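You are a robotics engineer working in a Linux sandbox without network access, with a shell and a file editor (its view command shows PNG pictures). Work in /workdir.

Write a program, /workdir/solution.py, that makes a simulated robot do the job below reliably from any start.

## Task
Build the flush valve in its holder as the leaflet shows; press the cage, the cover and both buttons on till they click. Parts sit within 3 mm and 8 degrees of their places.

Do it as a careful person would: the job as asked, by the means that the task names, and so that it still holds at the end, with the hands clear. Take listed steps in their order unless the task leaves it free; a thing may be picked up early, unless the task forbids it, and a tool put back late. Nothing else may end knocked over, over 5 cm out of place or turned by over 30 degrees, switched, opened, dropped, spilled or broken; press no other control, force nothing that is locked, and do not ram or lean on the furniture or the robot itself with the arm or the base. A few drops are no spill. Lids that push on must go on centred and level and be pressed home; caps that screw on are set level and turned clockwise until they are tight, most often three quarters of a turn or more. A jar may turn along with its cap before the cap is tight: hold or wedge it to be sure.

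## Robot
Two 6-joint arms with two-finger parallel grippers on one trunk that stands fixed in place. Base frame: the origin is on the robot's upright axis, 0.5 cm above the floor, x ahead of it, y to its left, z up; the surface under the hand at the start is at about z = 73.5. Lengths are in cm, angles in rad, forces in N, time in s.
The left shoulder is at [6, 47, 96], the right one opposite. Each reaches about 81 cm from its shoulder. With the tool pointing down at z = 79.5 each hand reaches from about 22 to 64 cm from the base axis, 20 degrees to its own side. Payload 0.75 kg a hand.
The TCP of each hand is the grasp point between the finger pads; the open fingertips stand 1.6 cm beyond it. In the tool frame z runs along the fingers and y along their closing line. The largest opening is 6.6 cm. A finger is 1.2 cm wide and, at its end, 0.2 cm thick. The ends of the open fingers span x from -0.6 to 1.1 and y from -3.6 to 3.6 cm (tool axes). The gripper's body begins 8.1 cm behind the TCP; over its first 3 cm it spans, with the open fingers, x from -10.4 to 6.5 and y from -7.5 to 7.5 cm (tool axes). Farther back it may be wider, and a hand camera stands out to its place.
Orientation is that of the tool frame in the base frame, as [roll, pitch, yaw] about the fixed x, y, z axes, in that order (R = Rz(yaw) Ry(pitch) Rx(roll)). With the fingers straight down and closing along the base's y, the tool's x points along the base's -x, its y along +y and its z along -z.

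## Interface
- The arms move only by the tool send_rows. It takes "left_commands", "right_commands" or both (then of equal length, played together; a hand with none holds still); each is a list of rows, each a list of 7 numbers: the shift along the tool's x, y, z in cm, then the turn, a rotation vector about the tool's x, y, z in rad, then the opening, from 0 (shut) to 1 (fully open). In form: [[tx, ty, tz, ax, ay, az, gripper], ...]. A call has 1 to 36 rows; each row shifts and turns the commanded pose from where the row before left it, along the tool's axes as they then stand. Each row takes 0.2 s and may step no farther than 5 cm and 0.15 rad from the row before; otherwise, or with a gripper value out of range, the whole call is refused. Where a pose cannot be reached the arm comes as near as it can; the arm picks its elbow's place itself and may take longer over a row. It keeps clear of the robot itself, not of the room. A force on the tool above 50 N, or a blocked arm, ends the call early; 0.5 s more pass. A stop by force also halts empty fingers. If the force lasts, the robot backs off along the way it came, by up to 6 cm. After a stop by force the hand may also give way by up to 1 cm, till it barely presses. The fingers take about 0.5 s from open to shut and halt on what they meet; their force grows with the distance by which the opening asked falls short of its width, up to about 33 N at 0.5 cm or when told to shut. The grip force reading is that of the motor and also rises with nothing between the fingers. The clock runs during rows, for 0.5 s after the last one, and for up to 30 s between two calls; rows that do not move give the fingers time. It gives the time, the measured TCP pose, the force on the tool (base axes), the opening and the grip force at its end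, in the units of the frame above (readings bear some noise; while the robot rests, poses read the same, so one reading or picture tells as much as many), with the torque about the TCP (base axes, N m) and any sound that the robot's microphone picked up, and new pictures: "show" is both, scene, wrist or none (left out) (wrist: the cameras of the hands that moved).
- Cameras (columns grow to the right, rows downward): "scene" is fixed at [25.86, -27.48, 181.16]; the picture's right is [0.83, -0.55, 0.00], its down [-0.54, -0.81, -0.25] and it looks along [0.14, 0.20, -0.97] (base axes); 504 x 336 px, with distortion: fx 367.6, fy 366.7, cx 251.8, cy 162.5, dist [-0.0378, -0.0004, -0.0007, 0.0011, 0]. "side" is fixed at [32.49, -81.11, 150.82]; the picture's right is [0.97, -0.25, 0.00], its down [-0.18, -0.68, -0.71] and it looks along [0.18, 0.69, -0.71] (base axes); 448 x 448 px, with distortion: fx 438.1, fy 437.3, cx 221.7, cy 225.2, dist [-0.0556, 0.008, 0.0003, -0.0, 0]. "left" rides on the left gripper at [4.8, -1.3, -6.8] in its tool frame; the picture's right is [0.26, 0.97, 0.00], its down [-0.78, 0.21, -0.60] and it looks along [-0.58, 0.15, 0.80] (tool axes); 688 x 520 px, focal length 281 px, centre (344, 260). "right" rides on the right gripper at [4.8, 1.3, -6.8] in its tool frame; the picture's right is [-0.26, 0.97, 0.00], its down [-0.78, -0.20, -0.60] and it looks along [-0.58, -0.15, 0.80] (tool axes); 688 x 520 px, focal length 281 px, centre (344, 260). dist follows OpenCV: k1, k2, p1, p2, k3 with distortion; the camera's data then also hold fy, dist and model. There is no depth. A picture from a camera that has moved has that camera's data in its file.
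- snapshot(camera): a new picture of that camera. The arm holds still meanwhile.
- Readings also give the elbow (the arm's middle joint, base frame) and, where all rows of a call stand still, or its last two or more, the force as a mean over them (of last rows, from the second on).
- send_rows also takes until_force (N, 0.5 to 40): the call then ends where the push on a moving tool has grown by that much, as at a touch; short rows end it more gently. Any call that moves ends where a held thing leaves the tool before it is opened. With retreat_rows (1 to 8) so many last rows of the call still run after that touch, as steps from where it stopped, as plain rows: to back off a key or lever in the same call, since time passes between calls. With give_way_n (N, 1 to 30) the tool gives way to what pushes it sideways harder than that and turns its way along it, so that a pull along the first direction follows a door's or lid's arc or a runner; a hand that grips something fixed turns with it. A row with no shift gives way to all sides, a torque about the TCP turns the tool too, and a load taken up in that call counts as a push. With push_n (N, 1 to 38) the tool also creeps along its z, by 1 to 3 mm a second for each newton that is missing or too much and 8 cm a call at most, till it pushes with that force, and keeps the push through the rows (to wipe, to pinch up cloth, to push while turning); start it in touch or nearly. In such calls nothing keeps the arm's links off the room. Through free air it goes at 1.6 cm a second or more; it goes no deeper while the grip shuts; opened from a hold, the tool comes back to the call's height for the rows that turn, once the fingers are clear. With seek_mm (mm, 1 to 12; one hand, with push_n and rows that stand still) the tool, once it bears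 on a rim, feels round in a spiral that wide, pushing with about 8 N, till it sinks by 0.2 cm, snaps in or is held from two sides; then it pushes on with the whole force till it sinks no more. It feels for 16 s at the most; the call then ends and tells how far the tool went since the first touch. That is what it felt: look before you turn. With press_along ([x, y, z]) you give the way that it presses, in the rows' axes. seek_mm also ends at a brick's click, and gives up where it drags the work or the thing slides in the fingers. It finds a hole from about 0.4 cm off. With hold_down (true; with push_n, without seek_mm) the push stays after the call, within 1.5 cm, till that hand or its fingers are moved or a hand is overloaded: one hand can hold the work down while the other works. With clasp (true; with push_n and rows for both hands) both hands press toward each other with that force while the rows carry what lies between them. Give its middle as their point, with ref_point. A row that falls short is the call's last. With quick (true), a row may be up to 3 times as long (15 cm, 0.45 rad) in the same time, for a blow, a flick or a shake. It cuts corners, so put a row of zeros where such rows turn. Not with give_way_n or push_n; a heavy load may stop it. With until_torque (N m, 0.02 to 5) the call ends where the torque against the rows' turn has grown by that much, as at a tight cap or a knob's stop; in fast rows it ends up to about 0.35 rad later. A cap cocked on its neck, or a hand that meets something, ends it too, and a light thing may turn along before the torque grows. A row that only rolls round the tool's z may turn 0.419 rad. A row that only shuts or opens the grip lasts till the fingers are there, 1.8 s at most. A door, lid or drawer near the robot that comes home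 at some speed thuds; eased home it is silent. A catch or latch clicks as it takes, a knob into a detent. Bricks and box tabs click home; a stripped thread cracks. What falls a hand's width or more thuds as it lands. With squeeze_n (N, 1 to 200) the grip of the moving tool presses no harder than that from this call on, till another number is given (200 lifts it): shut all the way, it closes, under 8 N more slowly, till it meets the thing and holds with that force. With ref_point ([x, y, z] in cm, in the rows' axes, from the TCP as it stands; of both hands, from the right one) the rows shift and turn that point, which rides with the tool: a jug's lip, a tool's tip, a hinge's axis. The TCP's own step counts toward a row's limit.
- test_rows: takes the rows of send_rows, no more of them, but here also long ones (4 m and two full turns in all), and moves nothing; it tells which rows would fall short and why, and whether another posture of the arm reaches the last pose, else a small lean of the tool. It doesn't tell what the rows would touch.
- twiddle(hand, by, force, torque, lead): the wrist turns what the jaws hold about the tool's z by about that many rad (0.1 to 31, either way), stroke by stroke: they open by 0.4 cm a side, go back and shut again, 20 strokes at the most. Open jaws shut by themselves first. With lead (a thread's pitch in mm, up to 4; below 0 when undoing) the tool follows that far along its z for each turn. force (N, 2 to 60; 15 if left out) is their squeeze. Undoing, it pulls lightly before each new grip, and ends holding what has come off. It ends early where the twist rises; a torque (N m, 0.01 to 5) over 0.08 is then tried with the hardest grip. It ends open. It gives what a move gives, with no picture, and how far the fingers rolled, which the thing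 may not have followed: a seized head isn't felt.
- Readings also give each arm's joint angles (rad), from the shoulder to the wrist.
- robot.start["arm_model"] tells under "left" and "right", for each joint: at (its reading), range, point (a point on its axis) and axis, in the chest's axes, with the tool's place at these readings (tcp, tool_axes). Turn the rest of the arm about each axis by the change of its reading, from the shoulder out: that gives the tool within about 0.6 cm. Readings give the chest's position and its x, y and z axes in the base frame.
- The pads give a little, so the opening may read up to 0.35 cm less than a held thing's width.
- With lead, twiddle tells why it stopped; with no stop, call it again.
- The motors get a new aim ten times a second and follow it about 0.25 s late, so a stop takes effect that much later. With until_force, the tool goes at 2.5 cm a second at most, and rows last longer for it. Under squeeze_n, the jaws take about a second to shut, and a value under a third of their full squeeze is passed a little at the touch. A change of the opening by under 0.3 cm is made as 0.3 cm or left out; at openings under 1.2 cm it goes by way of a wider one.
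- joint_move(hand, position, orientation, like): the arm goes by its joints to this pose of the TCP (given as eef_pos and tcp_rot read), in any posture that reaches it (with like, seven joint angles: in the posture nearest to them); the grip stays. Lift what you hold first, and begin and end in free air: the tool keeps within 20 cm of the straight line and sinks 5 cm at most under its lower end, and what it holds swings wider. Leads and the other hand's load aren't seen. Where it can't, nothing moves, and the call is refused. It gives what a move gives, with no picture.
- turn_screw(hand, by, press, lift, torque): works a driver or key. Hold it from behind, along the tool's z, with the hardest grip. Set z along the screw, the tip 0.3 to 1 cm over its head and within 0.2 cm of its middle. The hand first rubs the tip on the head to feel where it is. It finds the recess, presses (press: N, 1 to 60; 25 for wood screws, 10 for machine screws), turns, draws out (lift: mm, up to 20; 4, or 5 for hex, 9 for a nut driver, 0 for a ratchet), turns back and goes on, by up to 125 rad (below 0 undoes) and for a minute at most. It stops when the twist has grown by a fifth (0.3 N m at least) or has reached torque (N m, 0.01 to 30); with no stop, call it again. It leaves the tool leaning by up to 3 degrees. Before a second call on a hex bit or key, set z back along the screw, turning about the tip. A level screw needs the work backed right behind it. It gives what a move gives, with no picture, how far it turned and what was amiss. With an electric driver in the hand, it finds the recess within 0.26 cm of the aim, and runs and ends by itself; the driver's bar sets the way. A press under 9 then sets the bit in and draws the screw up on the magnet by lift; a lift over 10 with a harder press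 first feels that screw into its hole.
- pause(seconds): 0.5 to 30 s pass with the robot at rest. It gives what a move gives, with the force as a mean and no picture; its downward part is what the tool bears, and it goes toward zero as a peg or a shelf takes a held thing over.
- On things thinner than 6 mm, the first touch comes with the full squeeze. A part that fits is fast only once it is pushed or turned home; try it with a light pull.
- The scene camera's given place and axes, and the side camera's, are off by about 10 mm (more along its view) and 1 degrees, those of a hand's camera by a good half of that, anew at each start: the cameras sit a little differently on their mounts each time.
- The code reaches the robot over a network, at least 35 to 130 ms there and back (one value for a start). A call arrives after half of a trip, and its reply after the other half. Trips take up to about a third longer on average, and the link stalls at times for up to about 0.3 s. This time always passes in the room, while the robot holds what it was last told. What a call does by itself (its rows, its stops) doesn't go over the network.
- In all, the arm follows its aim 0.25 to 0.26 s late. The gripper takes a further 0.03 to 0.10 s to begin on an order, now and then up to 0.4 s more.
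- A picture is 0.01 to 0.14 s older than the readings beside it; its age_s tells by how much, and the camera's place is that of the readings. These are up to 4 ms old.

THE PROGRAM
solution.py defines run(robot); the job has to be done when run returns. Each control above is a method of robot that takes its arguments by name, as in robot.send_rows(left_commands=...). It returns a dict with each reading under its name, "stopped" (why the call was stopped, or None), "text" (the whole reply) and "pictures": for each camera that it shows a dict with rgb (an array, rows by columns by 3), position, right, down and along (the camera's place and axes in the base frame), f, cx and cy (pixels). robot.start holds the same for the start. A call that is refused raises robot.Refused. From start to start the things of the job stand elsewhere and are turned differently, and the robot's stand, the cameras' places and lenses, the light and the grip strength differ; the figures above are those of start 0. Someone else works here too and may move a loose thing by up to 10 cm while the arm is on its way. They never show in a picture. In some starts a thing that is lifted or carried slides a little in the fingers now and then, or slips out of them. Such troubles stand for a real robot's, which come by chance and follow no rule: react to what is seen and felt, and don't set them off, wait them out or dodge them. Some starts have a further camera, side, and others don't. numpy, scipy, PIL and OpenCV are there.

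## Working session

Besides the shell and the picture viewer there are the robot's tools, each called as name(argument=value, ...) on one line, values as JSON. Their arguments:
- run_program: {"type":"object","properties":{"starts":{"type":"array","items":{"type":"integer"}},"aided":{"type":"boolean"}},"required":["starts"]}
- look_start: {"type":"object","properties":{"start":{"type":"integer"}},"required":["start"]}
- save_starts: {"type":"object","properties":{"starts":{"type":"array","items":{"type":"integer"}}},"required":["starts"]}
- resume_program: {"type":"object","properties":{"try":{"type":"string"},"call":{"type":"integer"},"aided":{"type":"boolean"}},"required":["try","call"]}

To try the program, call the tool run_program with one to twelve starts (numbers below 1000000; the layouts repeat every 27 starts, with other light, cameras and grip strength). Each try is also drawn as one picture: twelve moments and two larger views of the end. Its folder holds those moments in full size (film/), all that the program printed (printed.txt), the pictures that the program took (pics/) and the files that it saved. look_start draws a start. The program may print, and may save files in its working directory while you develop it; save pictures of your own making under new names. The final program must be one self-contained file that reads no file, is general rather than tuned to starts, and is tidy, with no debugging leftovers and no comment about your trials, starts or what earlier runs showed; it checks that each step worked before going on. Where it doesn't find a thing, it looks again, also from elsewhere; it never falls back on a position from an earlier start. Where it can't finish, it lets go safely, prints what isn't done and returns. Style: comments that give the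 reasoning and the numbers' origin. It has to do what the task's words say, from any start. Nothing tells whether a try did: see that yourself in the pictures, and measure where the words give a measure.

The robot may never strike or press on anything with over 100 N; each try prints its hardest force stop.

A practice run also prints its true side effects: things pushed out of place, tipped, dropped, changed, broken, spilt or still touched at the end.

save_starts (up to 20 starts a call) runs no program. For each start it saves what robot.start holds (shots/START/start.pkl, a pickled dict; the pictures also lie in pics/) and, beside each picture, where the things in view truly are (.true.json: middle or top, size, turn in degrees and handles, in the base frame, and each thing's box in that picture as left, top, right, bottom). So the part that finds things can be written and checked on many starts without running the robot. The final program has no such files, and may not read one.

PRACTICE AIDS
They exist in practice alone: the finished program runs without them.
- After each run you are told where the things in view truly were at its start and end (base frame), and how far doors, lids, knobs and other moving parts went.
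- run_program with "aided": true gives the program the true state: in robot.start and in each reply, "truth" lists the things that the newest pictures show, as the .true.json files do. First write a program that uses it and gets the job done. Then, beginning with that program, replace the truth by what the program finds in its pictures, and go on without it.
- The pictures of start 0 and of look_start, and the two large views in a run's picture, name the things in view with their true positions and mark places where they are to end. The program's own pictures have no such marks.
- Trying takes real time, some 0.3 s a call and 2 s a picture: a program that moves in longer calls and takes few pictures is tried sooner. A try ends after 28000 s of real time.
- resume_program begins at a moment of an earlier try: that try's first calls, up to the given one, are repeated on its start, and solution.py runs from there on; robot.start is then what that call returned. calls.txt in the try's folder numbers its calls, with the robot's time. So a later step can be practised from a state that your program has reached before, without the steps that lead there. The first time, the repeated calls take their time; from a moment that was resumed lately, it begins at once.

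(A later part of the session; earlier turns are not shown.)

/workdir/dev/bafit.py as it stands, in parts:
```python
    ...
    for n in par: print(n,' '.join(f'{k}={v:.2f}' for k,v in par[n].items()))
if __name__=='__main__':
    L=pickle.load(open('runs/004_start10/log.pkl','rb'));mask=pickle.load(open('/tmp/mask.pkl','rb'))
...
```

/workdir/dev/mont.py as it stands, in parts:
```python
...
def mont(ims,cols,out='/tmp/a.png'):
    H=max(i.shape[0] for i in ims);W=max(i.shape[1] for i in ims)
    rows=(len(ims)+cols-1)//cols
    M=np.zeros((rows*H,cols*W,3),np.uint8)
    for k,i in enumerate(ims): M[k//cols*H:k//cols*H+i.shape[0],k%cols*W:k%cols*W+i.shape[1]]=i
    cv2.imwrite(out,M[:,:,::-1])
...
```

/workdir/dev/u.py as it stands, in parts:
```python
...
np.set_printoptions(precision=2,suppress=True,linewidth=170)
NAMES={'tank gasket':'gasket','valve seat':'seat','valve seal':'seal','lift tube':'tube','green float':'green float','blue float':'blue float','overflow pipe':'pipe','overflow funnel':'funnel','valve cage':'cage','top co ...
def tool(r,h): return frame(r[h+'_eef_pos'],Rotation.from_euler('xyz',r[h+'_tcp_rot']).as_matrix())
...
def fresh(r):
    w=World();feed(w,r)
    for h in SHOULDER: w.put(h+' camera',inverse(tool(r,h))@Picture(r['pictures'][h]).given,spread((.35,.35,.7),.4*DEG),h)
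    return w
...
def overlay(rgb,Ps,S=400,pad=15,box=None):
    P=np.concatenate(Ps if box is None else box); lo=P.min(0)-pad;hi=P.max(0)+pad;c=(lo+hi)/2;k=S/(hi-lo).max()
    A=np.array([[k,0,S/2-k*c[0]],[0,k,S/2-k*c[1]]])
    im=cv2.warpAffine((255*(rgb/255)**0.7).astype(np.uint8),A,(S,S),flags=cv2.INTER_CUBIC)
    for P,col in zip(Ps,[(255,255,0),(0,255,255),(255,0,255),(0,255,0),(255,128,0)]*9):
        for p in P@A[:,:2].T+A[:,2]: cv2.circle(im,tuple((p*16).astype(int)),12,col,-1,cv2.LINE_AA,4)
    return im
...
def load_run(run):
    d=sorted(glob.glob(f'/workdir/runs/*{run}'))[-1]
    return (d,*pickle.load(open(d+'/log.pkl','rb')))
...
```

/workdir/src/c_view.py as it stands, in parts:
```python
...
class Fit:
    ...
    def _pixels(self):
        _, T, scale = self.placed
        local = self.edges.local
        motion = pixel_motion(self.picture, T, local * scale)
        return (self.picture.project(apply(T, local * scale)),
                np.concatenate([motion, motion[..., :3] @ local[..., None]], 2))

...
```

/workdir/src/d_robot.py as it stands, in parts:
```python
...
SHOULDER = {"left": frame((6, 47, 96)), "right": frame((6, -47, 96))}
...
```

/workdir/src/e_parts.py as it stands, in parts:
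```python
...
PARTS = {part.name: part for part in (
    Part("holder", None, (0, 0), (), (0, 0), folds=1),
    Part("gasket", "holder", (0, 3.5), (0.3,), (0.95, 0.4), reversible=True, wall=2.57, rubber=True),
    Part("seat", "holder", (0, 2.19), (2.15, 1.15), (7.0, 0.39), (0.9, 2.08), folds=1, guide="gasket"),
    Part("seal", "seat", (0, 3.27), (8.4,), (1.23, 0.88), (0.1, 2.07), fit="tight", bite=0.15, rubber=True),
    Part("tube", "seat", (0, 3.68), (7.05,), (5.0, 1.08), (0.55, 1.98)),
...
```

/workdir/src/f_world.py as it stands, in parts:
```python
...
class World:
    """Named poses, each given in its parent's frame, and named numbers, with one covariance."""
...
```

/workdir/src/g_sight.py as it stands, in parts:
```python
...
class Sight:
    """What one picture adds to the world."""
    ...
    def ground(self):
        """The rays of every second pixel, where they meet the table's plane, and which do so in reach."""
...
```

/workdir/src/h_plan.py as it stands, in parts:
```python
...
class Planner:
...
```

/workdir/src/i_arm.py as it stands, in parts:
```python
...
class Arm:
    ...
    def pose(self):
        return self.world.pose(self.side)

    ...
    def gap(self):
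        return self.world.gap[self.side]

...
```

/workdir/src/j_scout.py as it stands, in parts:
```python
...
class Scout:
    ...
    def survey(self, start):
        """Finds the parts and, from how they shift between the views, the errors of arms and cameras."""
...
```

```bash
cd /workdir && cat runs/036_start14/pics/002_left.json | cut -c1-400; ls runs/036_start14/pics | grep json | head -16 | tr '\n' ' '; cat > dev/replay.py <<'E'
"""replays the survey of an unaided run from its saved pictures"""
from u import *
import j_scout,g_sight,i_arm,builtins
from j_scout import *
builtins.note=lambda *a:None
def replay(run,shot):
    d=sorted(glob.glob(f'/workdir/runs/*{run}'))[-1]
    fs=[f for f in sorted(glob.glob(d+'/pics/*.json'),key=lambda f:int(os.path.basename(f).split('_')[0])) if not os.path.basename(f).startswith('000')]
    def pic(f):
        j=json.load(open(f));j['rgb']=cv2.imread(f[:-4]+'png')[:,:,::-1];return j
    class R:
        start=pickle.load(open(f'/workdir/shots/{shot}/start.pkl','rb'))
        def snapshot(s,camera):
            f=fs.pop(0);assert camera in f;return dict(pictures={camera:pic(f)})
    for h in SHOULDER: R.start['pictures'][h]=pic(d+f'/pics/000_{h}.json')
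    def move_to(s,T,margin=0): s.world.gap[s.side]=s.opening*6.6
    Arm.move_to=move_to
    w=World();pl=Planner(w);arms={}
    for h in SHOULDER: arms[h]=Arm(R(),pl,arms,h)
    sights=[];rd=Sight.read
    def read(s,*a,**k): rd(s,*a,**k);sights.append(s);print(len(sights)%10,s.side[0],[(n,w.pose(n)[:2,3].round(),round(s.fits[n].merit,2),round(s.fits[n].amount),n in s.seen,n in w.missing,round(w.trust[n],2)) for n in s.fits if n=='big button'])
    Sight.read=read
    Scout(w,pl,arms).survey(R.start);Sight.read=rd
    print({n:sum(n in s.seen for s in sights[-10:]) for n in PARTS})
if __name__=='__main__': replay(*sys.argv[1:])
E
dev/py dev/replay.py 036_start14 14 2>&1 | sed 's/np.float64//g;s/array//g' | tail -34
```

```text
000_left.json 000_right.json 000_scene.json 000_side.json 004_left.json 007_right.json 010_left.json 013_right.json 015_left.json 018_right.json 020_left.json 023_right.json 026_left.json 028_right.json 031_left.json 035_right.json 1 l []
2 r []
3 l []
4 r []
5 l []
6 r []
7 l []
8 r []
9 l []
0 r []
1 l []
2 r []
3 l []
4 r []
5 l []
6 r []
7 l []
8 r []
9 l []
0 r []
1 l []
2 r []
3 l []
4 r []
5 l []
6 r []
7 l []
8 r []
9 l []
0 r []
{'holder': 8, 'gasket': 8, 'seat': 5, 'seal': 3, 'tube': 4, 'green float': 6, 'blue float': 7, 'cage': 7, 'pipe': 6, 'cover': 5, 'funnel': 3, 'big button': 0, 'small button': 3}cat: runs/036_start14/pics/002_left.json: No such file or directory
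```

```bash
cd /workdir && sed -i 's/    Scout(w,pl,arms).survey(R.start);Sight.read=rd/    sc=Scout(w,pl,arms);sc.survey(R.start);sc.find(set(PARTS));Sight.read=rd;pickle.dump(sights[-1],open("\/tmp\/sight.pkl","wb"))/' dev/replay.py && dev/py dev/replay.py 036_start14 14 2>&1 | sed 's/np.float64//g;s/array//g' | tail -5; cat > /tmp/a.py <<'E'
from u import *
s=pickle.load(open('/tmp/sight.pkl','rb'));im=s.picture.rgb.copy()
P=s.fits['big button']._pixels()[0]
m=np.dstack([s.backdrop,s.covered,s.ground[2]]).astype(np.uint8)*200
for p in P: cv2.circle(im,tuple(p.astype(int)),1,(255,0,0))
mont([im,cv2.resize(m,(688,520),interpolation=0),overlay(s.picture.rgb,[P],300)],3)
E
dev/py /tmp/a.py
```

```text
6 r []
7 r []
within big button 0.99 [ 71.89 -10.21   0.  ] 0.0
confirm big button 0.03 0.7 big button 90.0 0.99
{'holder': 8, 'gasket': 7, 'seat': 6, 'seal': 2, 'tube': 3, 'green float': 4, 'blue float': 7, 'cage': 8, 'pipe': 8, 'cover': 6, 'funnel': 4, 'big button': 1, 'small button': 4}
```

View /tmp/a.png

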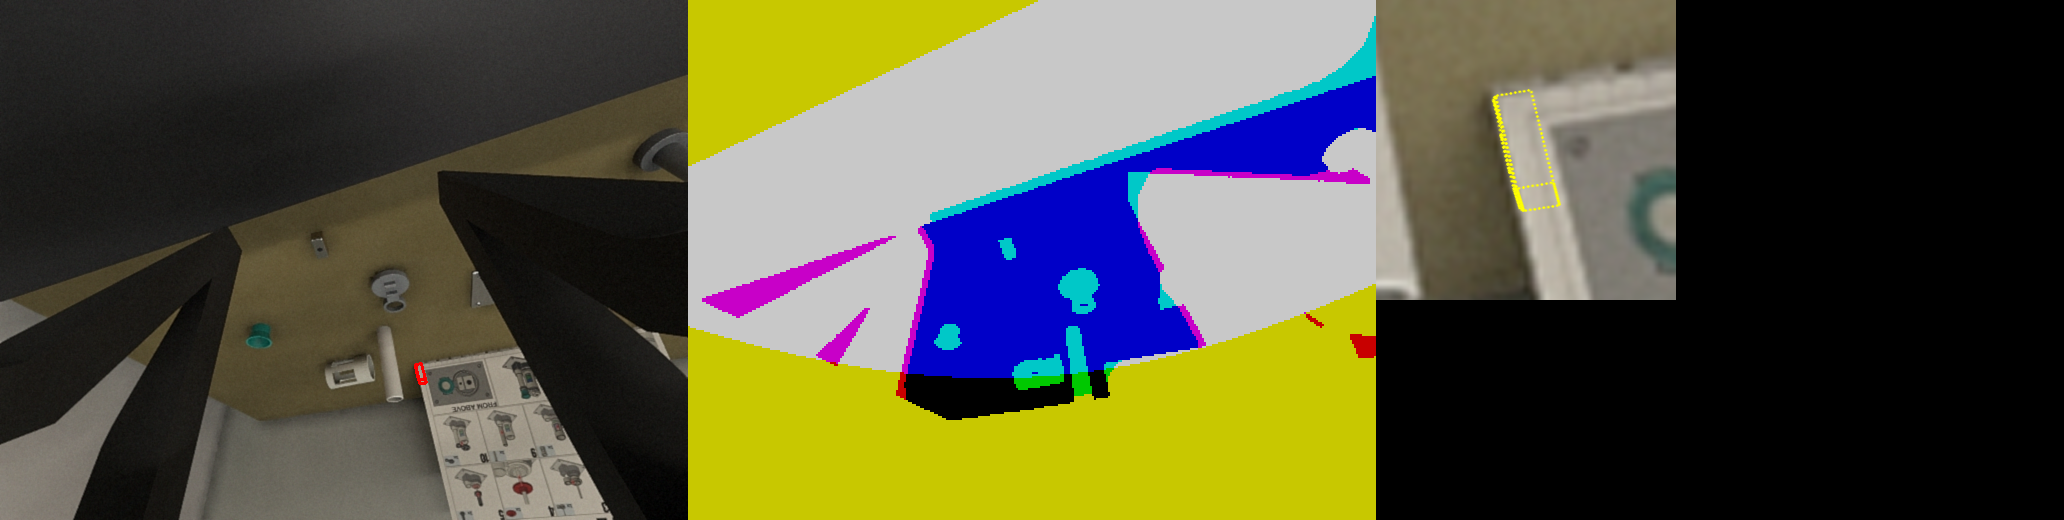

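```bash
cd /workdir && ls && wc -l src/*.py && cat src/j_scout.py
```

```text
bak
dev
pics
runs
shots
solution.py
src
start0
   129 src/a_math.py
   167 src/b_shape.py
   203 src/c_view.py
   118 src/d_robot.py
   181 src/e_parts.py
   149 src/f_world.py
   356 src/g_sight.py
   360 src/h_plan.py
   241 src/i_arm.py
    82 src/j_scout.py
   231 src/k_fit.py
   315 src/l_job.py
  2532 total
from i_arm import *  #DEV


# ---------------------------------------------------------------------------
# Finding the parts with the hands' cameras.
# ---------------------------------------------------------------------------
# Tool places 30 cm over the table (x, and y to the arm's own side) with the azimuth toward
# the middle and the tilt, in degrees. The first four cover what an arm can reach, and
# differ enough in posture to tell its joints' errors apart.
LOOKOUTS = ((33, 17, 48, 25), (36, 38, -8, 14), (48, 16, 15, 15), (25, 24, 5, 0),
            (50, 40, 75, 20), (27, 46, 5, -8), (26, 8, 75, 0), (53, 44, -5, 15))


class Scout:
    def __init__(self, world, planner, arms):
        self.world, self.planner, self.arms = world, planner, arms

    def lookouts(self, rows):
        for x, y, azimuth, tilt in rows:
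            for side, arm in self.arms.items():
                outward = np.sign(SHOULDER[side][1, 3])
                yield arm, frame((x, outward * y, 30), leaning(-outward * azimuth * DEG, tilt * DEG))

    def survey(self, start):
        """Finds the parts and, from how they shift between the views, the errors of arms and cameras."""
        world = self.world
        sights = [Sight(world, Picture(start["pictures"][side]), side) for side in SHOULDER]
        for sight in sights:
            sight.read(search=True, fingers=True)
        for arm, T in self.lookouts(LOOKOUTS[:4]):
            # The fingers show how the camera is mounted, best at more than one opening.
            arm.opening = 0.4 if len(sights) < 4 else 1.0
            with contextlib.suppress(Setback):
                arm.move_to(T)
            sights.append(arm.look(search=True, fingers=True))
        # The first pictures were read with arms that were some degrees off, so all are read again;
        # first those with half-open fingers, whose outline is the hardest to mistake.
        for search in (True, False):
            world.start_over()
            for sight in sights[2:] + sights[:2]:
                sight.again().read(search, fingers=True)
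        self.planner.table = [world.pose(name)[:2, 3] for name in world.things + list(SHOULDER)]

    def closer(self, point, distance=28):
        """Views of a spot on the table from each arm that can give one, the nearer arm first."""
        for side in sorted(SHOULDER, key=lambda s: length(SHOULDER[s][:3, 3] - point)):
            T = self.planner.vantage(side, point * (1, 1, 0), BESIDE_FINGERS, (distance, distance + 6), (10, 0, 20, 30))
            if T is not None:
                yield self.arms[side], T

    def viewpoints(self, names, riddles):
        """Round where the parts last were, then over the whole table, then at what was left unexplained most often.

        Each view comes with whether it is a close one.
        """
        world = self.world
        for name in names & set(world.things):
            yield from zip(self.closer(world.pose(name)[:3, 3]), itertools.repeat(True))
        yield from zip(self.lookouts(LOOKOUTS[::-1]), itertools.repeat(False))
        known = [apply(world.pose(name), SHAPES[name].middle) for name in set(world.things) - world.missing]
        spots = np.reshape([spot for spot in riddles if all(length((spot - p)[:2]) > 2 for p in known)], (-1, 3))
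        for _ in range(6):
            if len(spots):
                near = length(spots[:, None] - spots) < 5
                near = near[near.sum(1).argmax()]
                yield from zip(self.closer(spots[near].mean(0)), itertools.repeat(True))
                spots = spots[~near]

    def find(self, names):
        """Looks from one place after another until none of these parts is missing; tells whether so."""
        riddles = []
        for (arm, T), close in self.viewpoints(names & self.world.missing, riddles):
            if not names & self.world.missing:
                break
            with contextlib.suppress(Setback):
                arm.opening = 1.0
                arm.move_to(T)
                sight = arm.look(search=True)
                if close:
                    sight.search(close)
                riddles += sight.riddles
        return not names & self.world.missing
```

```bash
cd /workdir && cat src/g_sight.py
```

```text
from f_world import *  #DEV


# ---------------------------------------------------------------------------
# Reading a picture: following what is known, and recognising what is not.
# ---------------------------------------------------------------------------
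def muted(hue):
    """Cameras differ most in how strong a strong colour comes out, so those are all made alike."""
    return unit(hue) * 0.7 * np.tanh(length(hue) / 0.7)


def grown(mask, border=0):
    """A mask made one pixel wider all round."""
    return cv2.dilate(mask.astype(np.uint8), np.ones((3, 3)), borderValue=border) > 0


def leading(guesses, most):
    """The best few of some guesses, which begin with their scores."""
    guesses = sorted(guesses, key=lambda guess: -guess[0])[:most]
    return [guess for guess in guesses if guess[0] > max(guesses[0][0] - 0.2, 0.3)]


class Sight:
    """What one picture adds to the world."""

    def __init__(self, world, picture, side):
        self.world, self.picture, self.side, self.camera = world, picture, side, side + " camera"
        self.readings = [(side, world.joints[side], world.gap[side]) for side in SHOULDER]
        self.fits, self.seen, self.riddles = {}, set(), []

    def again(self):
        """Takes the world's arms back to the moment of this picture, to read it anew."""
        for reading in self.readings:
            self.world.read_arm(*reading)
        return Sight(self.world, self.picture, self.side)

    def read(self, search=False, fingers=False):
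        if fingers:
            # The mount is least sure along the view, where an error isn't a mere shift of the outline.
            along = self.world.value[self.camera][:3, 2]
            self.follow(self.side, [np.r_[along * depth, 0, 0, 0, 0] for depth in (0, -0.8, 0.8, -1.6, 1.6)])
        doubted = set(self.world.missing)
        self.review()
        if search:
            # What failed to show from one side and shows from another may lie on another face than believed.
            for name in sorted(doubted & self.seen):
                self.confirm(PARTS[name])
            self.search()

    def solids(self, without=()):
        back = inverse(self.world.pose(self.camera))
        return [(shape, back @ T, scale) for name, (shape, T, scale) in self.world.solids().items()
                if name not in without]

    def fit(self, name, shape, others, step=np.zeros(7)):
        world = self.world
        T, J = world.seen_from(self.camera, name)
        # Only what lies near the line of sight can hide it or stand behind it.
        line = apply(T, shape.middle)
        others = [(s, P, scale) for s, P, scale in others
                  if length(np.cross(apply(P, s.middle), unit(line)))
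                  < s.radius + 2 + 1.3 * shape.radius * length(apply(P, s.middle)) / length(line)]
        solid = shape, T, 1 if name in SHOULDER else world.scale
        return Fit(self.picture, solid, others, world.pose(self.camera)[2, :3], J @ world.cov @ J.T, step)

    def accept(self, name, fit):
        self.world.learn(self.world.seen_from(self.camera, name)[1], fit)
        self.seen.add(name)
        self.fits[name] = fit

    def follow(self, name, steps=(np.zeros(7),)):
        """Refines a known pose, starting from each of some guesses. Gives the best fit, taken or not."""
        shape = SHAPES.get(name) or hand_shapes(self.world.gap[name])[0]
        others = self.solids({name} | self.world.missing)
        fit = max((self.fit(name, shape, others, step) for step in steps), key=lambda f: f.merit)
        # An outline laid on the wrong edges seldom finds 0.4 of its own; the right ones give 0.6 to 0.9.
        if fit.merit > (0.6 if name in self.world.missing else 0.4):
            self.accept(name, fit)
        return fit

    def follow_held(self, name):
        """Follows a part in a hand from several guesses, since its edges have like ones close beside them."""
        # A spin of 3.5 degrees lays one edge of a cage's rib on the next.
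        steps = [np.eye(7)[5] * spin * DEG for spin in ((0, -3.5, 3.5) if PARTS[name].folds else (0,))]
        if self.world.parent[name] != self.side:
            # The other hand's camera judges distance by size alone. It may have missed
            # a slide between the pads of 1 mm, or a pivot of the long pipe by 2 degrees.
            A, pivot = adjoint(inverse(self.world.value[name]) @ frame(PAD)), SHAPES[name].height * DEG / 6
            self.world.loosen(name, A @ spread((0.1, 0, 0.1), (0, pivot, 0)) @ A.T)
            steps += [np.r_[A[:, 4] * pivot * k, 0] for k in (-1.5, 1.5)]
        return self.follow(name, steps)

    def review(self):
        """Follows all known things, those that look largest first. Loose ones that fail to show go missing."""
        world = self.world
        eye = world.pose(self.camera)[:3, 3]
        for name in sorted(world.things, key=lambda n: length(world.pose(n)[:3, 3] - eye) / SHAPES[n].radius):
            self.fits[name] = fit = self.follow_held(name) if world.parent[name] in SHOULDER else self.follow(name)
            if name in self.seen:
                world.missing.discard(name)
            elif world.loose(name) and fit.amount > 40 and fit.support < 0.25 and length(fit.solid[1][:3, 3]) < 45:
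                world.missing.add(name)

    def guess(self, name, T, doubt, others, parent=None):
        """Tries a part at a pose, without learning from it."""
        self.world.put("guess", T, doubt, parent)
        return self.fit("guess", SHAPES[name], others)

    def mark_score(self, fit):
        """How plainly a button shows the mark of the face that should be in view: its dot or its pocket."""
        shape, T, scale = fit.placed
        height = fit.edges.local[:, 2]
        mark = (height == shape.height) | (height < 0)
        score = 0.5 * (fit.found[mark].mean() - 0.5) if fit.support and mark.any() else 0
        # The dot is mostly 0.4 to 0.9 darker, in log brightness, than the face all round it.
        rim = shape.points[shape.points[:, 2] == shape.height] * scale
        pixels = self.picture.project(np.array([apply(T, rim * (r, r, 1)) for r in (0.5, 1.45)]))
        rgb = cv2.remap(self.picture.rgb, pixels.astype(np.float32), None, cv2.INTER_LINEAR)
        inner, outer = np.log(rgb.mean(-1) + 8)
        return score + (T[:3, 2] @ unit(T[:3, 3]) < -0.3) * np.clip(np.percentile(outer - inner, 10) - 0.25, 0, 0.25)

    def confirm(self, part):
        """Checks a loose part against its look-alikes: itself turned or on another face, or the other button."""
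        world, name = self.world, part.name
        if not world.loose(name) or name in world.missing or self.fits[name].amount < 20:
            return
        T, others = world.pose(name), self.solids({name} | world.missing)
        level = T[:3, 2 if abs(T[2, 2]) < 0.8 else 0]
        # Once a button has been in the hand, it can only be mistaken for the other one where that one lies.
        kinds = [p for p in PARTS.values() if p is part or p.boxy and part.boxy and world.loose(p.name) and (
            name not in world.handled or p.name in world.things and length(offset(T, world.pose(p.name))[:3]) < 2)]
        rivals = [(kind, kind.resting(rot_z(yaw) @ rest, apply(T, part.shape.middle * world.scale), world.scale))
                  for kind in kinds for rest in kind.rests
                  for yaw in np.arctan2(level[1], level[0]) + np.arange(4) * 90 * DEG]
        rivals += [(part, T @ spin) for spin in part.false_spins if part.folds > 1 or abs(T[2, 2]) > 0.99]

        def score(rival):
            kind, pose = rival
            # The filter has bent the camera's place by a millimetre or two to suit what it believes.
            fit = self.guess(kind.name, pose, world.footing(kind, pose, 0.3, 8 * DEG) + spread(0.15, 0), others)
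            # Standing upright is likeliest, and a button's mark settles the matter.
            mark = self.mark_score(fit) if kind.boxy else 0
            return fit.merit + 0.06 * (tilt_of(pose) < 0.1) + 0.04 * (pose is T) + mark

        kind, pose = max([(part, T)] + rivals, key=score)
        if kind is not part or length(offset(T, part.turned_like(pose, T))[3:]) > 0.25:
            note("confirm", name, tilt_of(T) / DEG, score((part, T)), kind.name, tilt_of(pose) / DEG, score((kind, pose)))  #DEV
            world.missing = (world.missing | {name}) - {kind.name}
            self.enter(kind.name, pose, world.missing)
        if self.fits[name].merit < 0.45 and self.fits[name].amount > 40:
            world.missing.add(name)

    def ground(self):
        """The rays of every second pixel, where they meet the table's plane, and which do so in reach."""
        C = self.world.pose(self.camera)
        columns, rows = np.meshgrid(*(np.arange(0, n, 2) for n in self.picture.size))
        rays = self.picture.rays(np.c_[columns.ravel(), rows.ravel()]).reshape(*rows.shape, 3)
        way = rays @ C[:3, :3].T
        spots = C[:3, 3] + way * C[2, 3] / np.maximum(-way[..., 2:], 1e-3)
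        near = np.min([length(spots[..., :2] - T[:2, 3]) for T in SHOULDER.values()], 0) < 85
        return rays, spots, near & (length(spots - C[:3, 3]) < 70) & (spots[..., 0] > 10)

    def colours(self):
        """For every second pixel: log colour, the table's colour there, and whether the robot hides it."""
        rays, spots, near = self.ground
        robot = first_hit(self.solids(PARTS), rays.reshape(-1, 3))[1].reshape(near.shape) >= 0
        robot = grown(grown(robot))
        image = np.log(cv2.GaussianBlur(self.picture.rgb.astype(np.float32), (0, 0), 1)[::2, ::2] + 8) @ OPPONENT.T
        # Most of what is in reach is bare table; its shade drifts slowly over the picture.
        usable = near & ~robot
        middle = usable & (np.abs(spots[..., 0] - 45) < 22)
        table = np.zeros_like(image) + np.median(image[middle if middle.any() else ~robot], 0)
        for tolerance in (0.07, 0.05, 0.04):
            step = image - table
            bare = (usable & (length(step[..., 1:]) < tolerance) & (np.abs(step[..., 0]) < 0.35)).astype(np.float32)
            table += (cv2.GaussianBlur(step * bare[..., None], (0, 0), 10)
                      / (cv2.GaussianBlur(bare, (0, 0), 10)[..., None] + 0.01))
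        return image, table, robot

    def covered(self):
        """Which pixels aren't bare table. A shadow darkens the table but keeps its hue."""
        image, table, _ = self.colours
        step = image - table
        contrast = np.max([length(step[..., 1:]) / 0.075, step[..., 0] / 0.3, step[..., 0] / -0.8], 0)
        # The blurred fringe of a strong colour doesn't count.
        return contrast > np.maximum(1, 0.35 * cv2.dilate(contrast, np.ones((3, 3))))

    def backdrop(self):
        """Which pixels show something far wider than any part: the leaflet, the floor, a wall."""
        rays, spots, _ = self.ground
        labels = cv2.connectedComponents((~self.covered & ~self.colours[2]).astype(np.uint8))[1]
        wide = (labels == 0) | (np.bincount(labels.ravel())[labels] < 1500)
        depth = length(spots - self.world.pose(self.camera)[:3, 3]) / length(rays)
        # A disc of this radius (in pixels of the half-size picture) is too wide for the holder.
        radius = 7.0 * self.picture.f / 2 / np.minimum(depth, 60)
        cores = cv2.distanceTransform(wide.astype(np.uint8), cv2.DIST_L2, 5) > radius
        return wide & (cv2.distanceTransform((~cores).astype(np.uint8), cv2.DIST_L2, 5) < radius + 2)

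    def blobs(self, known):
        """The patches that are neither table, robot nor a known thing, the largest first.

        With each come the pixels that can't tell, and whether most of its outline is in view.
        """
        rays, spots, near = self.ground
        solids = self.solids([name for name in self.world.solids() if name not in known])
        robot, things = self.colours[2], grown((first_hit(solids, rays.reshape(-1, 3))[1] >= 0).reshape(near.shape))
        mask = ~grown(~grown(self.covered & ~(robot | things | self.backdrop)))
        labels = cv2.connectedComponents(mask.astype(np.uint8))[1]
        rim = mask & grown(~mask, border=1)
        # The shares of an outline that may be lost to the robot or the frame, to the backdrop and to other things.
        losses = ((grown(robot, border=1), 0.15), (grown(self.backdrop), 0.33), (grown(things), 0.5))
        eye, found = self.world.pose(self.camera)[:3, 3], []
        for label in np.flatnonzero(np.bincount(labels.ravel())[1:] > 15) + 1:
            blob = labels == label
            # Its size square to the line of sight: from a button's end face up to the holder, in cm2.
            area = np.sum((length(spots[blob] - eye) * 2 / self.picture.f) ** 2 / length(rays[blob]) ** 3)
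            loss = max(lost[blob & rim].mean() / most for lost, most in losses)
            if near[blob].mean() > 0.5 and 1.5 < area < 400 and loss < 2:
                found.append((area, blob, robot | things, loss < 1))
        return [entry[1:] for entry in sorted(found, key=lambda entry: -entry[0])]

    def spots_under(self, cells, height):
        """Where the lines of sight through some of every second pixel come down to a height."""
        C = self.world.pose(self.camera)
        way = self.picture.rays(2 * np.atleast_2d(cells)) @ C[:3, :3].T
        return C[:3, 3] + way * (height - C[2, 3]) / np.minimum(way[:, 2:], -1e-3)

    def oddness(self, part, pixels):
        """How unlike a part's colour some pixels are; its own give up to about 0.3."""
        image, table, _ = self.colours
        brightness = np.percentile(image[pixels][:, 0] - table[pixels][:, 0], 70) + np.log(BACKDROP).mean()
        colour = OPPONENT @ part.shape.colour
        return np.hypot(length(muted(np.median(image[pixels][:, 1:], 0)) - muted(colour[1:])),
                        (brightness - colour[0]) * (0.1 if part.shape.shiny else 0.3))

    def outline_match(self, part, R, blob, hidden):
        """Lays a part, turned by R, under a blob. Gives the overlap of the outlines, and the pose."""
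        C, scale = self.world.pose(self.camera), self.world.scale
        cells = np.argwhere(blob)[:, ::-1]
        # A coarse grid over the blob and as much again round it.
        half = np.ptp(cells, axis=0).max() * 0.8 + 3
        steps = np.linspace(-half, half, 32)
        grid = np.stack(np.meshgrid(steps, steps), -1).reshape(-1, 2) + (cells.min(0) + cells.max(0)) / 2
        index = tuple(np.clip(np.round(grid).astype(int), 0, np.array(blob.shape[::-1]) - 1).T[::-1])
        shown = self.picture.holds(2 * grid, 0) & ~hidden[index]
        before_backdrop = shown & self.backdrop[index]
        shown &= ~before_backdrop
        inside, rays = blob[index] & shown, self.picture.rays(2 * grid)
        height = apply(part.resting(R, UP, scale), part.shape.middle * scale)[2]
        spot = target = self.spots_under(cells.mean(0), height)[0]
        for _ in range(2 if shown.all() else 5):
            T = part.resting(R, spot, scale)
            hit = first_hit([(part.shape, inverse(C) @ T, scale)], rays)[1] == 0
            if not 0.4 < np.sum(hit & shown) / max(inside.sum(), 1) < 3:
                return 0.0, T
            spot = spot + target - self.spots_under(grid[hit & shown].mean(0), height)[0]
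        # What is hidden counts half against the match.
        union = np.sum((hit & shown) | inside) + 0.5 * np.sum(hit & ~shown & ~before_backdrop)
        return np.sum(hit & inside) / union, T

    def guesses_filling(self, blob, hidden, names):
        """The likeliest parts and poses that would fill a blob, as (score, name, pose)."""
        found = []
        for name in names:
            odd = self.oddness(PARTS[name], blob)
            for k, turns in enumerate(PARTS[name].attitudes(20 * DEG) if odd < 0.42 else ()):
                tries = []
                for R in turns:
                    if len(tries) < 5 or any(overlap for overlap, _ in tries):
                        tries.append(self.outline_match(PARTS[name], R, blob, hidden))
                # Things stand upright more often than not.
                found += [(overlap - odd - 0.1 * (k > 0), name, T) for overlap, T in tries if overlap > 0.45]
        return leading(found, 16)

    def guesses_within(self, blob, hidden, names):
        """Parts that touch in the picture make one blob, so each is slid to where it lies within that."""
        back, scale, found = inverse(self.world.pose(self.camera)), self.world.scale, []
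        cells = np.argwhere(blob)[:, ::-1]
        cells = cells[np.all(cells % int(1 + np.sqrt(len(cells) / 400)) == 0, 1)]
        # Bare table where the part should be counts heavily against it; beyond the frame nothing can be told.
        worth = np.pad(np.where(grown(blob), 1, np.where(hidden | self.backdrop, 0, -3)), 1)
        for name in names:
            part, guesses = PARTS[name], []
            skin = part.shape.skin[::1 + len(part.shape.skin) // 150] * scale
            for k, turns in enumerate(part.attitudes(10 * DEG)):
                for R in turns:
                    T = part.resting(R, np.zeros(2), scale)
                    spots = self.spots_under(cells, apply(T, part.shape.middle * scale)[2]) * (1, 1, 0)
                    pixels = self.picture.project(apply(back @ T, skin) + (spots @ back[:3, :3].T)[:, None]) / 2
                    columns, rows = np.clip(np.round(pixels).astype(int), -1, blob.shape[::-1]).T
                    values = worth[rows + 1, columns + 1]
                    best = values.mean(0).argmax()
                    inside = values[:, best] > 0
                    area = cv2.contourArea(cv2.convexHull(pixels[best].astype(np.float32))) * inside.mean()
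                    # What looks smaller than 32 px square would find some edges that fit in any clutter.
                    if area > max(16 ** 2, 0.2 * blob.sum()) and values[:, best].mean() > 0.5:
                        odd = self.oddness(part, (rows[inside, best], columns[inside, best]))
                        score = values[:, best].mean() - odd - 0.1 * (k > 0) - 0.3 * max(1 - area / blob.sum(), 0)
                        guesses.append((score, name, frame(spots[best]) @ T))
            found += leading(guesses, 6)
        return found

    def recognise(self, guesses, names):
        """The guess that the picture's edges bear out best, as (score, name, pose)."""
        others, found = self.solids(names), [(0, None, None)]
        for score, name, T in guesses:
            fit = self.guess(name, T, self.world.footing(PARTS[name], T, 0.3, 12 * DEG), others)
            found.append((0.5 * score + fit.merit, name, T))
        return max(found, key=lambda entry: entry[0])

    def search(self, close=False):
        """Looks for the missing parts among what the known ones don't explain.

        A part that is partly hidden, or only fills some of a blob, is easily mistaken; that takes a close look.
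        """
        world, tried = self.world, []
        while world.missing:
            unseen = [name for name in PARTS if name in world.missing or world.loose(name) and name not in self.seen]
            blobs = self.blobs([name for name in world.things if name not in unseen])
            for blob, hidden, whole in blobs:
                if not (whole or close) or any(np.sum(blob & old) > 0.8 * np.sum(blob | old) for old in tried):
                    continue
                tried.append(blob)
                guesses = self.guesses_filling(blob, hidden, unseen)
                if close:
                    guesses += self.guesses_within(blob, hidden, unseen)
                score, name, T = self.recognise(guesses, unseen)
                if close and score > 0.85: note("within", name, score, T[:3, 3], tilt_of(T) / DEG)  #DEV
                # Right guesses score 1 to 1.3. A part believed to lie elsewhere needs a better score than it had.
                if score > 0.95 and (name in world.missing or score > world.trust[name] + 0.05):
                    self.enter(name, T, unseen)
                    world.trust[name] = score
                    world.missing.discard(name)
                    self.confirm(PARTS[name])
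                    break
            else:
                # What stays unexplained is worth a closer look, twice so if it was seen whole.
                self.riddles = [np.median(self.ground[1][blob], 0)
                                for blob, _, whole in blobs for _ in range(1 + whole)]
                return

    def enter(self, name, T, unseen):
        """Enters a new find. Its place came from this picture, so it says nothing about the camera's."""
        world = self.world
        world.put(name, T, world.footing(PARTS[name], T, 0.3, 12 * DEG))
        fit = self.fit(name, SHAPES[name], self.solids({name, *unseen}))
        world.put(name, T, world.footing(PARTS[name], T, 1.2, 12 * DEG))
        world.loosen(name, world.footing(PARTS[name], T, 10, 0))
        J = world.seen_from(self.camera, name)[1]
        fit.pull = np.linalg.solve(np.eye(7) + fit.information @ (J @ world.cov @ J.T + fit.slack),
                                   fit.information @ fit.step + fit.pull)
        self.accept(name, fit)
```

```bash
cd /workdir && cat src/l_job.py
```

```text
from k_fit import *  #DEV


# ---------------------------------------------------------------------------
# The job: fetch, fit, check; after a setback, look afresh and go on.
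# ---------------------------------------------------------------------------
class Lost(Exception):
    """The job can't go on."""


class Job:
    def __init__(self, robot):
        self.robot, self.world = robot, World()
        self.planner = Planner(self.world)
        self.arms = {}
        for side in SHOULDER:
            self.arms[side] = Arm(robot, self.planner, self.arms, side)
        self.scout = Scout(self.world, self.planner, self.arms)
        self.fitted = set()

    def sits_right(self, part, leeway=1):
        """The task allows 3 mm and 8 degrees; a little of that is kept for the measurement."""
        if self.world.parent[part.name] != part.carrier or part.clicks and part.name not in self.world.clicked:
            return False
        error = misfit(self.world, part)
        return length(error[:3]) < 0.27 * leeway and length(error[3:]) < 7 * DEG * leeway

    def wants_push(self, part):
        """Whether a part that can be pressed from above stands square in its last lead-in."""
        if not part.top or self.world.parent[part.name] != part.carrier:
            return False
        error, entry = misfit(self.world, part), part.entries[-1] * self.world.scale
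        return length(error[:2]) < 0.4 and error[2] < entry - 0.25 and length(error[3:]) < 8 * DEG

    def approach(self, part):
        """Plans a grip and brings the open hand before the part, until a close look agrees with the plan."""
        world, planner = self.world, self.planner
        for _ in range(6):
            if not self.scout.find({part.name}):
                if part.name == world.in_work:
                    self.seek_on_valve(part)
                raise Lost("it is nowhere to be seen") if part.name in world.missing else Setback("it is on the valve")
            move = planner.next_move(part)
            if move is None:
                for arm, T in self.scout.closer(world.pose(part.name)[:3, 3], 20):
                    arm.move_to(T)
                    arm.look(search=True).confirm(part)
                raise Setback("no grip reaches it")
            arm, before = self.arms[move.side], world.pose(part.name)
            arm.opening = planner.opening(move.kind.half_widths[move.grip]) / WIDEST
            if not arm.try_move(backed_off(before @ planner.grips(move.kind)[move.grip], 1.2)):
                # Either end of the way may be the tight one.
                planner.shun(move)
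                arm.back_off(0.5)
                raise Setback("the way to it is blocked")
            arm.look(search=True).confirm(part)
            change = offset(before, part.turned_like(world.pose(part.name), before))
            if part.name not in world.missing and length(change * (1, 1, 1, 5, 5, 5)) < 1.2:
                return arm, move
            note("moved", part.name in world.missing, change)  #DEV
        raise Setback("it doesn't show clearly")

    def pick(self, arm, part, move):
        world = self.world
        hold, width = self.planner.grips(move.kind)[move.grip], 2 * move.kind.half_widths[move.grip] * world.scale
        start = world.pose(part.name)

        def target():
            tool = part.turned_like(world.pose(part.name), start) @ hold
            return raised(tool, max(0.15 - lowest(tool, hand_shapes(arm.gap)[0].corners).min(), 0))

        arm.slide(backed_off(target(), 0.45), 1.5)
        arm.settle(backed_off(target(), 0.4), within=0.2)
        arm.slide(target(), 0.6)
        if arm.look().fits[part.name].merit < 0.4:
            arm.sight.confirm(part)
        if part.name in world.missing or length(offset(arm.pose, target())) > 1:
            arm.back_off()
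            raise Setback("it isn't between the fingers")
        arm.settle(target(), within=0.12)
        # 200 lifts the limit. Rubber is held lightly, so that it stays round; a wide disc folds at about 8 N.
        arm.shut(200 if not part.rubber else 10 if width < 3 else 3)
        note("gap", arm.gap, "expected", width, arm.reply[arm.side + "_gripper_force"])  #DEV
        # The pads give by up to 3.5 mm. A part that is taken askew turns toward the pads.
        if not (width / 4 if move.kind.askew[move.grip] else width - 0.5) < arm.gap < width + 0.3:
            arm.set_gap(width + SPARE)
            arm.back_off()
            world.missing.add(part.name)
            raise Setback("the fingers missed it")
        # Closing has brought it to the middle between the pads, and square to them.
        held = inverse(arm.pose) @ part.turned_like(world.pose(part.name), start)
        point = apply(held @ hold, PAD)
        across = unit(held[:3, :2] @ (hold[:2, 1] if part.boxy else held[1, :2]))
        held = frame((0, -point[1], 0)) @ about(point, swing(across, (0, 1, 0))) @ held
        world.put(part.name, held, np.zeros((6, 6)), arm.side)
        world.handled.add(part.name)

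    def set_down(self, arm, part, T=None):
        """Puts a held part on the table, at the pose T or wherever it is left most upright."""
        world = self.world
        T = self.planner.refuge(arm.side, part) if T is None else T
        if T is None:
            raise Setback("there is no room to put it down")
        arm.move_to(raised(T, 4) @ inverse(world.value[part.name]))
        arm.check_hold(0.1, 2 * DEG)
        tool = part.turned_like(T, world.pose(part.name)) @ inverse(world.value[part.name])
        arm.slide(raised(tool, 0.7))
        arm.settle(raised(tool, 0.5), within=0.2)
        arm.slide(raised(tool, -0.1), 0.3, push=1)
        arm.let_go(None)
        if min(length(rest[2] - R[2]) for rest in part.rests for R in T[:3, :3] @ rot_z(part.spins)) > 0.15:
            # It was let go leaning, and has tipped onto one face or another.
            return self.write_off(part.name)
        T = part.resting(T[:3, :3], apply(T, part.shape.middle * world.scale), world.scale)
        world.put(part.name, T, world.footing(part, T, 0.4, 6 * DEG))

    def write_off(self, name):
        self.world.hand_over(name, None)
        self.world.missing.add(name)
        self.world.clicked.discard(name)

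    def spot_on_valve(self, part):
        """Looks for a part that was let go over its place; it may have slid down, tipped or fallen off."""
        world, name = self.world, part.name
        last, entry = world.value[name], part.entries[0] * world.scale
        T = inverse(world.pose(part.carrier)) @ part.turned_like(place_of(world, part), world.pose(name))
        doubt = spread((0.08, 0.08, 0.2), (2 * DEG, 2 * DEG, 3 * DEG))
        world.put(name, last, doubt, part.carrier)
        jostle(world)
        sights = [arm.look() for arm in self.arms.values()]
        slid = [last, *(T @ frame(np.outer(np.arange(0, entry + 0.4, 0.4), UP)))]
        tipped = [T @ frame(entry * UP, turn(rot_z(azimuth * DEG)[0] * tilt * DEG))
                  for tilt in (12, 24, 36) for azimuth in range(0, 360, 30)]
        merit = max(sight.fits[name].merit for sight in sights)
        for poses, doubt in ((slid, 4 * doubt), (tipped, spread(0.5, 7 * DEG))):
            if merit < 0.6 or poses is slid and not (self.sits_right(part) or self.wants_push(part)):
                fits = [[s.guess(name, P, doubt, s.solids({name}), part.carrier) for s in sights] for P in poses]
                merits = np.array([[fit.merit for fit in pair] for pair in fits])
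                note("choose", merits.max(1) * 10)  #DEV
                # The clearer view counts double. Without a click, the part has most likely stayed where it was.
                scores = merits.sum(1) + merits.max(1)
                scores[0] += 0.25 * (poses is slid and name not in world.clicked)
                k, best = scores.argmax(), merits[scores.argmax()].argmax()
                if poses is slid or merits[k, best] > merit:
                    merit = merits[k, best]
                    world.put(name, poses[k] @ nudge(fits[k][best].step), doubt, part.carrier)
                    for sight in (sights[best], sights[1 - best]):
                        sight.follow(name)
        check_axis(world, part, sights)
        note("placed", np.array([s.fits[name].merit * 10 for s in sights]), misfit(world, part) / np.repeat([.1, DEG], 3))  #DEV
        if merit < (0.4 if name in world.clicked else 0.5):
            self.write_off(name)

    def watch(self, point):
        """Turns both hands' cameras on a point of the valve; gives the arms that got there."""
        arms = []
        for arm in self.arms.values():
            post = self.planner.vantage(arm.side, point, BESIDE_FINGERS, (20, 24), (30, 20, 40))
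            arm.opening = 1.0
            if post is not None and arm.try_move(post, margin=4):
                arms.append(arm)
        return arms

    def seek_on_valve(self, part):
        place = place_of(self.world, part)
        self.watch(apply(place, part.shape.middle))
        self.world.put(part.name, inverse(self.world.pose(part.carrier)) @ place, np.zeros((6, 6)), part.carrier)
        self.world.missing.discard(part.name)
        self.spot_on_valve(part)

    def press(self, part):
        move = self.planner.next_press(part)
        if move is None:
            raise Setback("no hand reaches its top")
        # Should another press be needed, it comes from another side.
        self.planner.shun(move)
        Fitting(self.arms[move.side], part, move).run_from_above()
        self.spot_on_valve(part)

    def advance(self, part):
        """Takes a part once, and fits it or sets it down for a better grip."""
        arm, move = self.approach(part)
        try:
            self.pick(arm, part, move)
        except Setback:
            self.planner.shun(move)
            raise
        if not move.threaded:
            arm.slide(raised(arm.pose, 3.5))
        arm.check_hold(0.12, 3 * DEG)
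        if not move.final:
            return self.set_down(arm, part, move.end)
        Fitting(arm, part, move).run()
        arm.let_go(part.carrier)
        self.spot_on_valve(part)

    def recover(self):
        """Empties both hands: what is on its way in stays there, anything else goes back on the table."""
        world = self.world
        for arm in self.arms.values():
            if arm.held:
                part = PARTS[arm.held]
                error = misfit(world, part)
                astray = length(error[:2]) if part.name == world.in_work else np.inf
                above = error[2] > part.entries[0] * world.scale - part.bite + 0.15
                if arm.gripping and (astray > OVER_PLACE or above):
                    with contextlib.suppress(Blocked):
                        arm.slide(raised(arm.pose, 2))
                    self.set_down(arm, part)
                elif astray < 3 * OVER_PLACE:    # A hand that slips off a part skids on by some centimetres.
                    arm.let_go(part.carrier)
                    self.spot_on_valve(part)
                else:
                    arm.let_go(None)
                    self.write_off(part.name)

    def fetch_early(self, part):
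        """Brings a part out from behind the holder, if the valve is going to bar the way to it."""
        for _ in range(5):
            try:
                self.recover()
                if part.name in self.world.handled:
                    self.scout.find({part.name})
                if part.name not in self.world.things or not self.planner.shadowed(part):
                    return
                note("== early", part.name)  #DEV
                self.advance(part)
            except Lost:
                return
            except Exception as setback:
                print(f"{part.name}: {setback}")
                if not isinstance(setback, Setback): note(traceback.format_exc())  #DEV
                note("SETBACK", part.name, setback)  #DEV

    def complete(self, part):
        """Works on one part until it sits right; tells whether it does."""
        self.world.in_work = part.name
        self.fitted.discard(part.name)
        note("==", part.name)  #DEV
        presses = 0
        for tries_left in range(16, -1, -1):
            try:
                self.recover()
                if self.sits_right(part):
                    self.fitted.add(part.name)
                    return True
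                if part.clicks and self.sits_right(part, leeway=2):
                    # What has clicked is locked, and must not be forced.
                    print(f"{part.name}: it seems to have locked a little off its place")
                    return True
                # If three presses from above don't help, it is taken and squared up again.
                presses = (presses + 1) % 4 if self.wants_push(part) else 0
                if tries_left:
                    (self.press if presses else self.advance)(part)
            except Lost as reason:
                print(f"{part.name}: {reason}")
                return False
            except Exception as setback:    # Whatever the trouble, a fresh look is the way on.
                print(f"{part.name}: {setback}")
                if not isinstance(setback, Setback): note(traceback.format_exc())  #DEV
                note("SETBACK", part.name, setback)  #DEV
        return False

    def inspect(self, parts):
        """A last look from either side at parts that are still in the open and may have been nudged."""
        world = self.world
        for part in parts:
            world.loosen(part.name, spread(0.05, DEG))
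        sights = [arm.look() for arm in self.watch(world.pose("cover")[:3, 3])]
        for name in (part.name for part in parts):
            fits = [sight.fits[name] for sight in sights if sight.fits[name].amount > 40]
            note("inspect", name, np.array([fit.merit * 10 for fit in fits]), misfit(world, PARTS[name]) / np.repeat([.1, DEG], 3))  #DEV
            if fits and max(fit.support for fit in fits) < 0.3:
                self.write_off(name)

    def build(self):
        self.scout.survey(self.robot.start)
        self.scout.find(set(PARTS))
        if "holder" in self.world.missing:
            raise Lost("the holder is nowhere to be seen")
        for k, part in enumerate(STEPS):
            # Only these parts add much to the valve's height or width.
            if part.name in ("seat", "cage", "pipe"):
                for later in STEPS[k + 1:]:
                    self.fetch_early(later)
            if not self.complete(part):
                return
        # The funnel and the buttons are the only parts that nothing holds down.
        self.inspect(STEPS[-3:])
        for part in STEPS[-3:]:
            self.complete(part)

    def finish(self):
        """Puts down whatever is held and draws both hands back; one may first have to make room for another."""
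        steps = [self.recover] + [arm.park for arm in self.arms.values()]
        for _ in range(3):
            done = 0
            for step in steps:
                    step()
                    done += 1
            if done == len(steps):
                return


def run(robot):
    job = Job(robot)
    try:
        job.build()
    except Exception as reason:    # The hands must be emptied and drawn back whatever went wrong.
        print(f"Stopped: {reason}")
    finally:
        job.finish()
    left = [part.name for part in STEPS if part.name not in job.fitted]
    print("Not fitted: " + ", ".join(left) if left else "The valve is built.")
```

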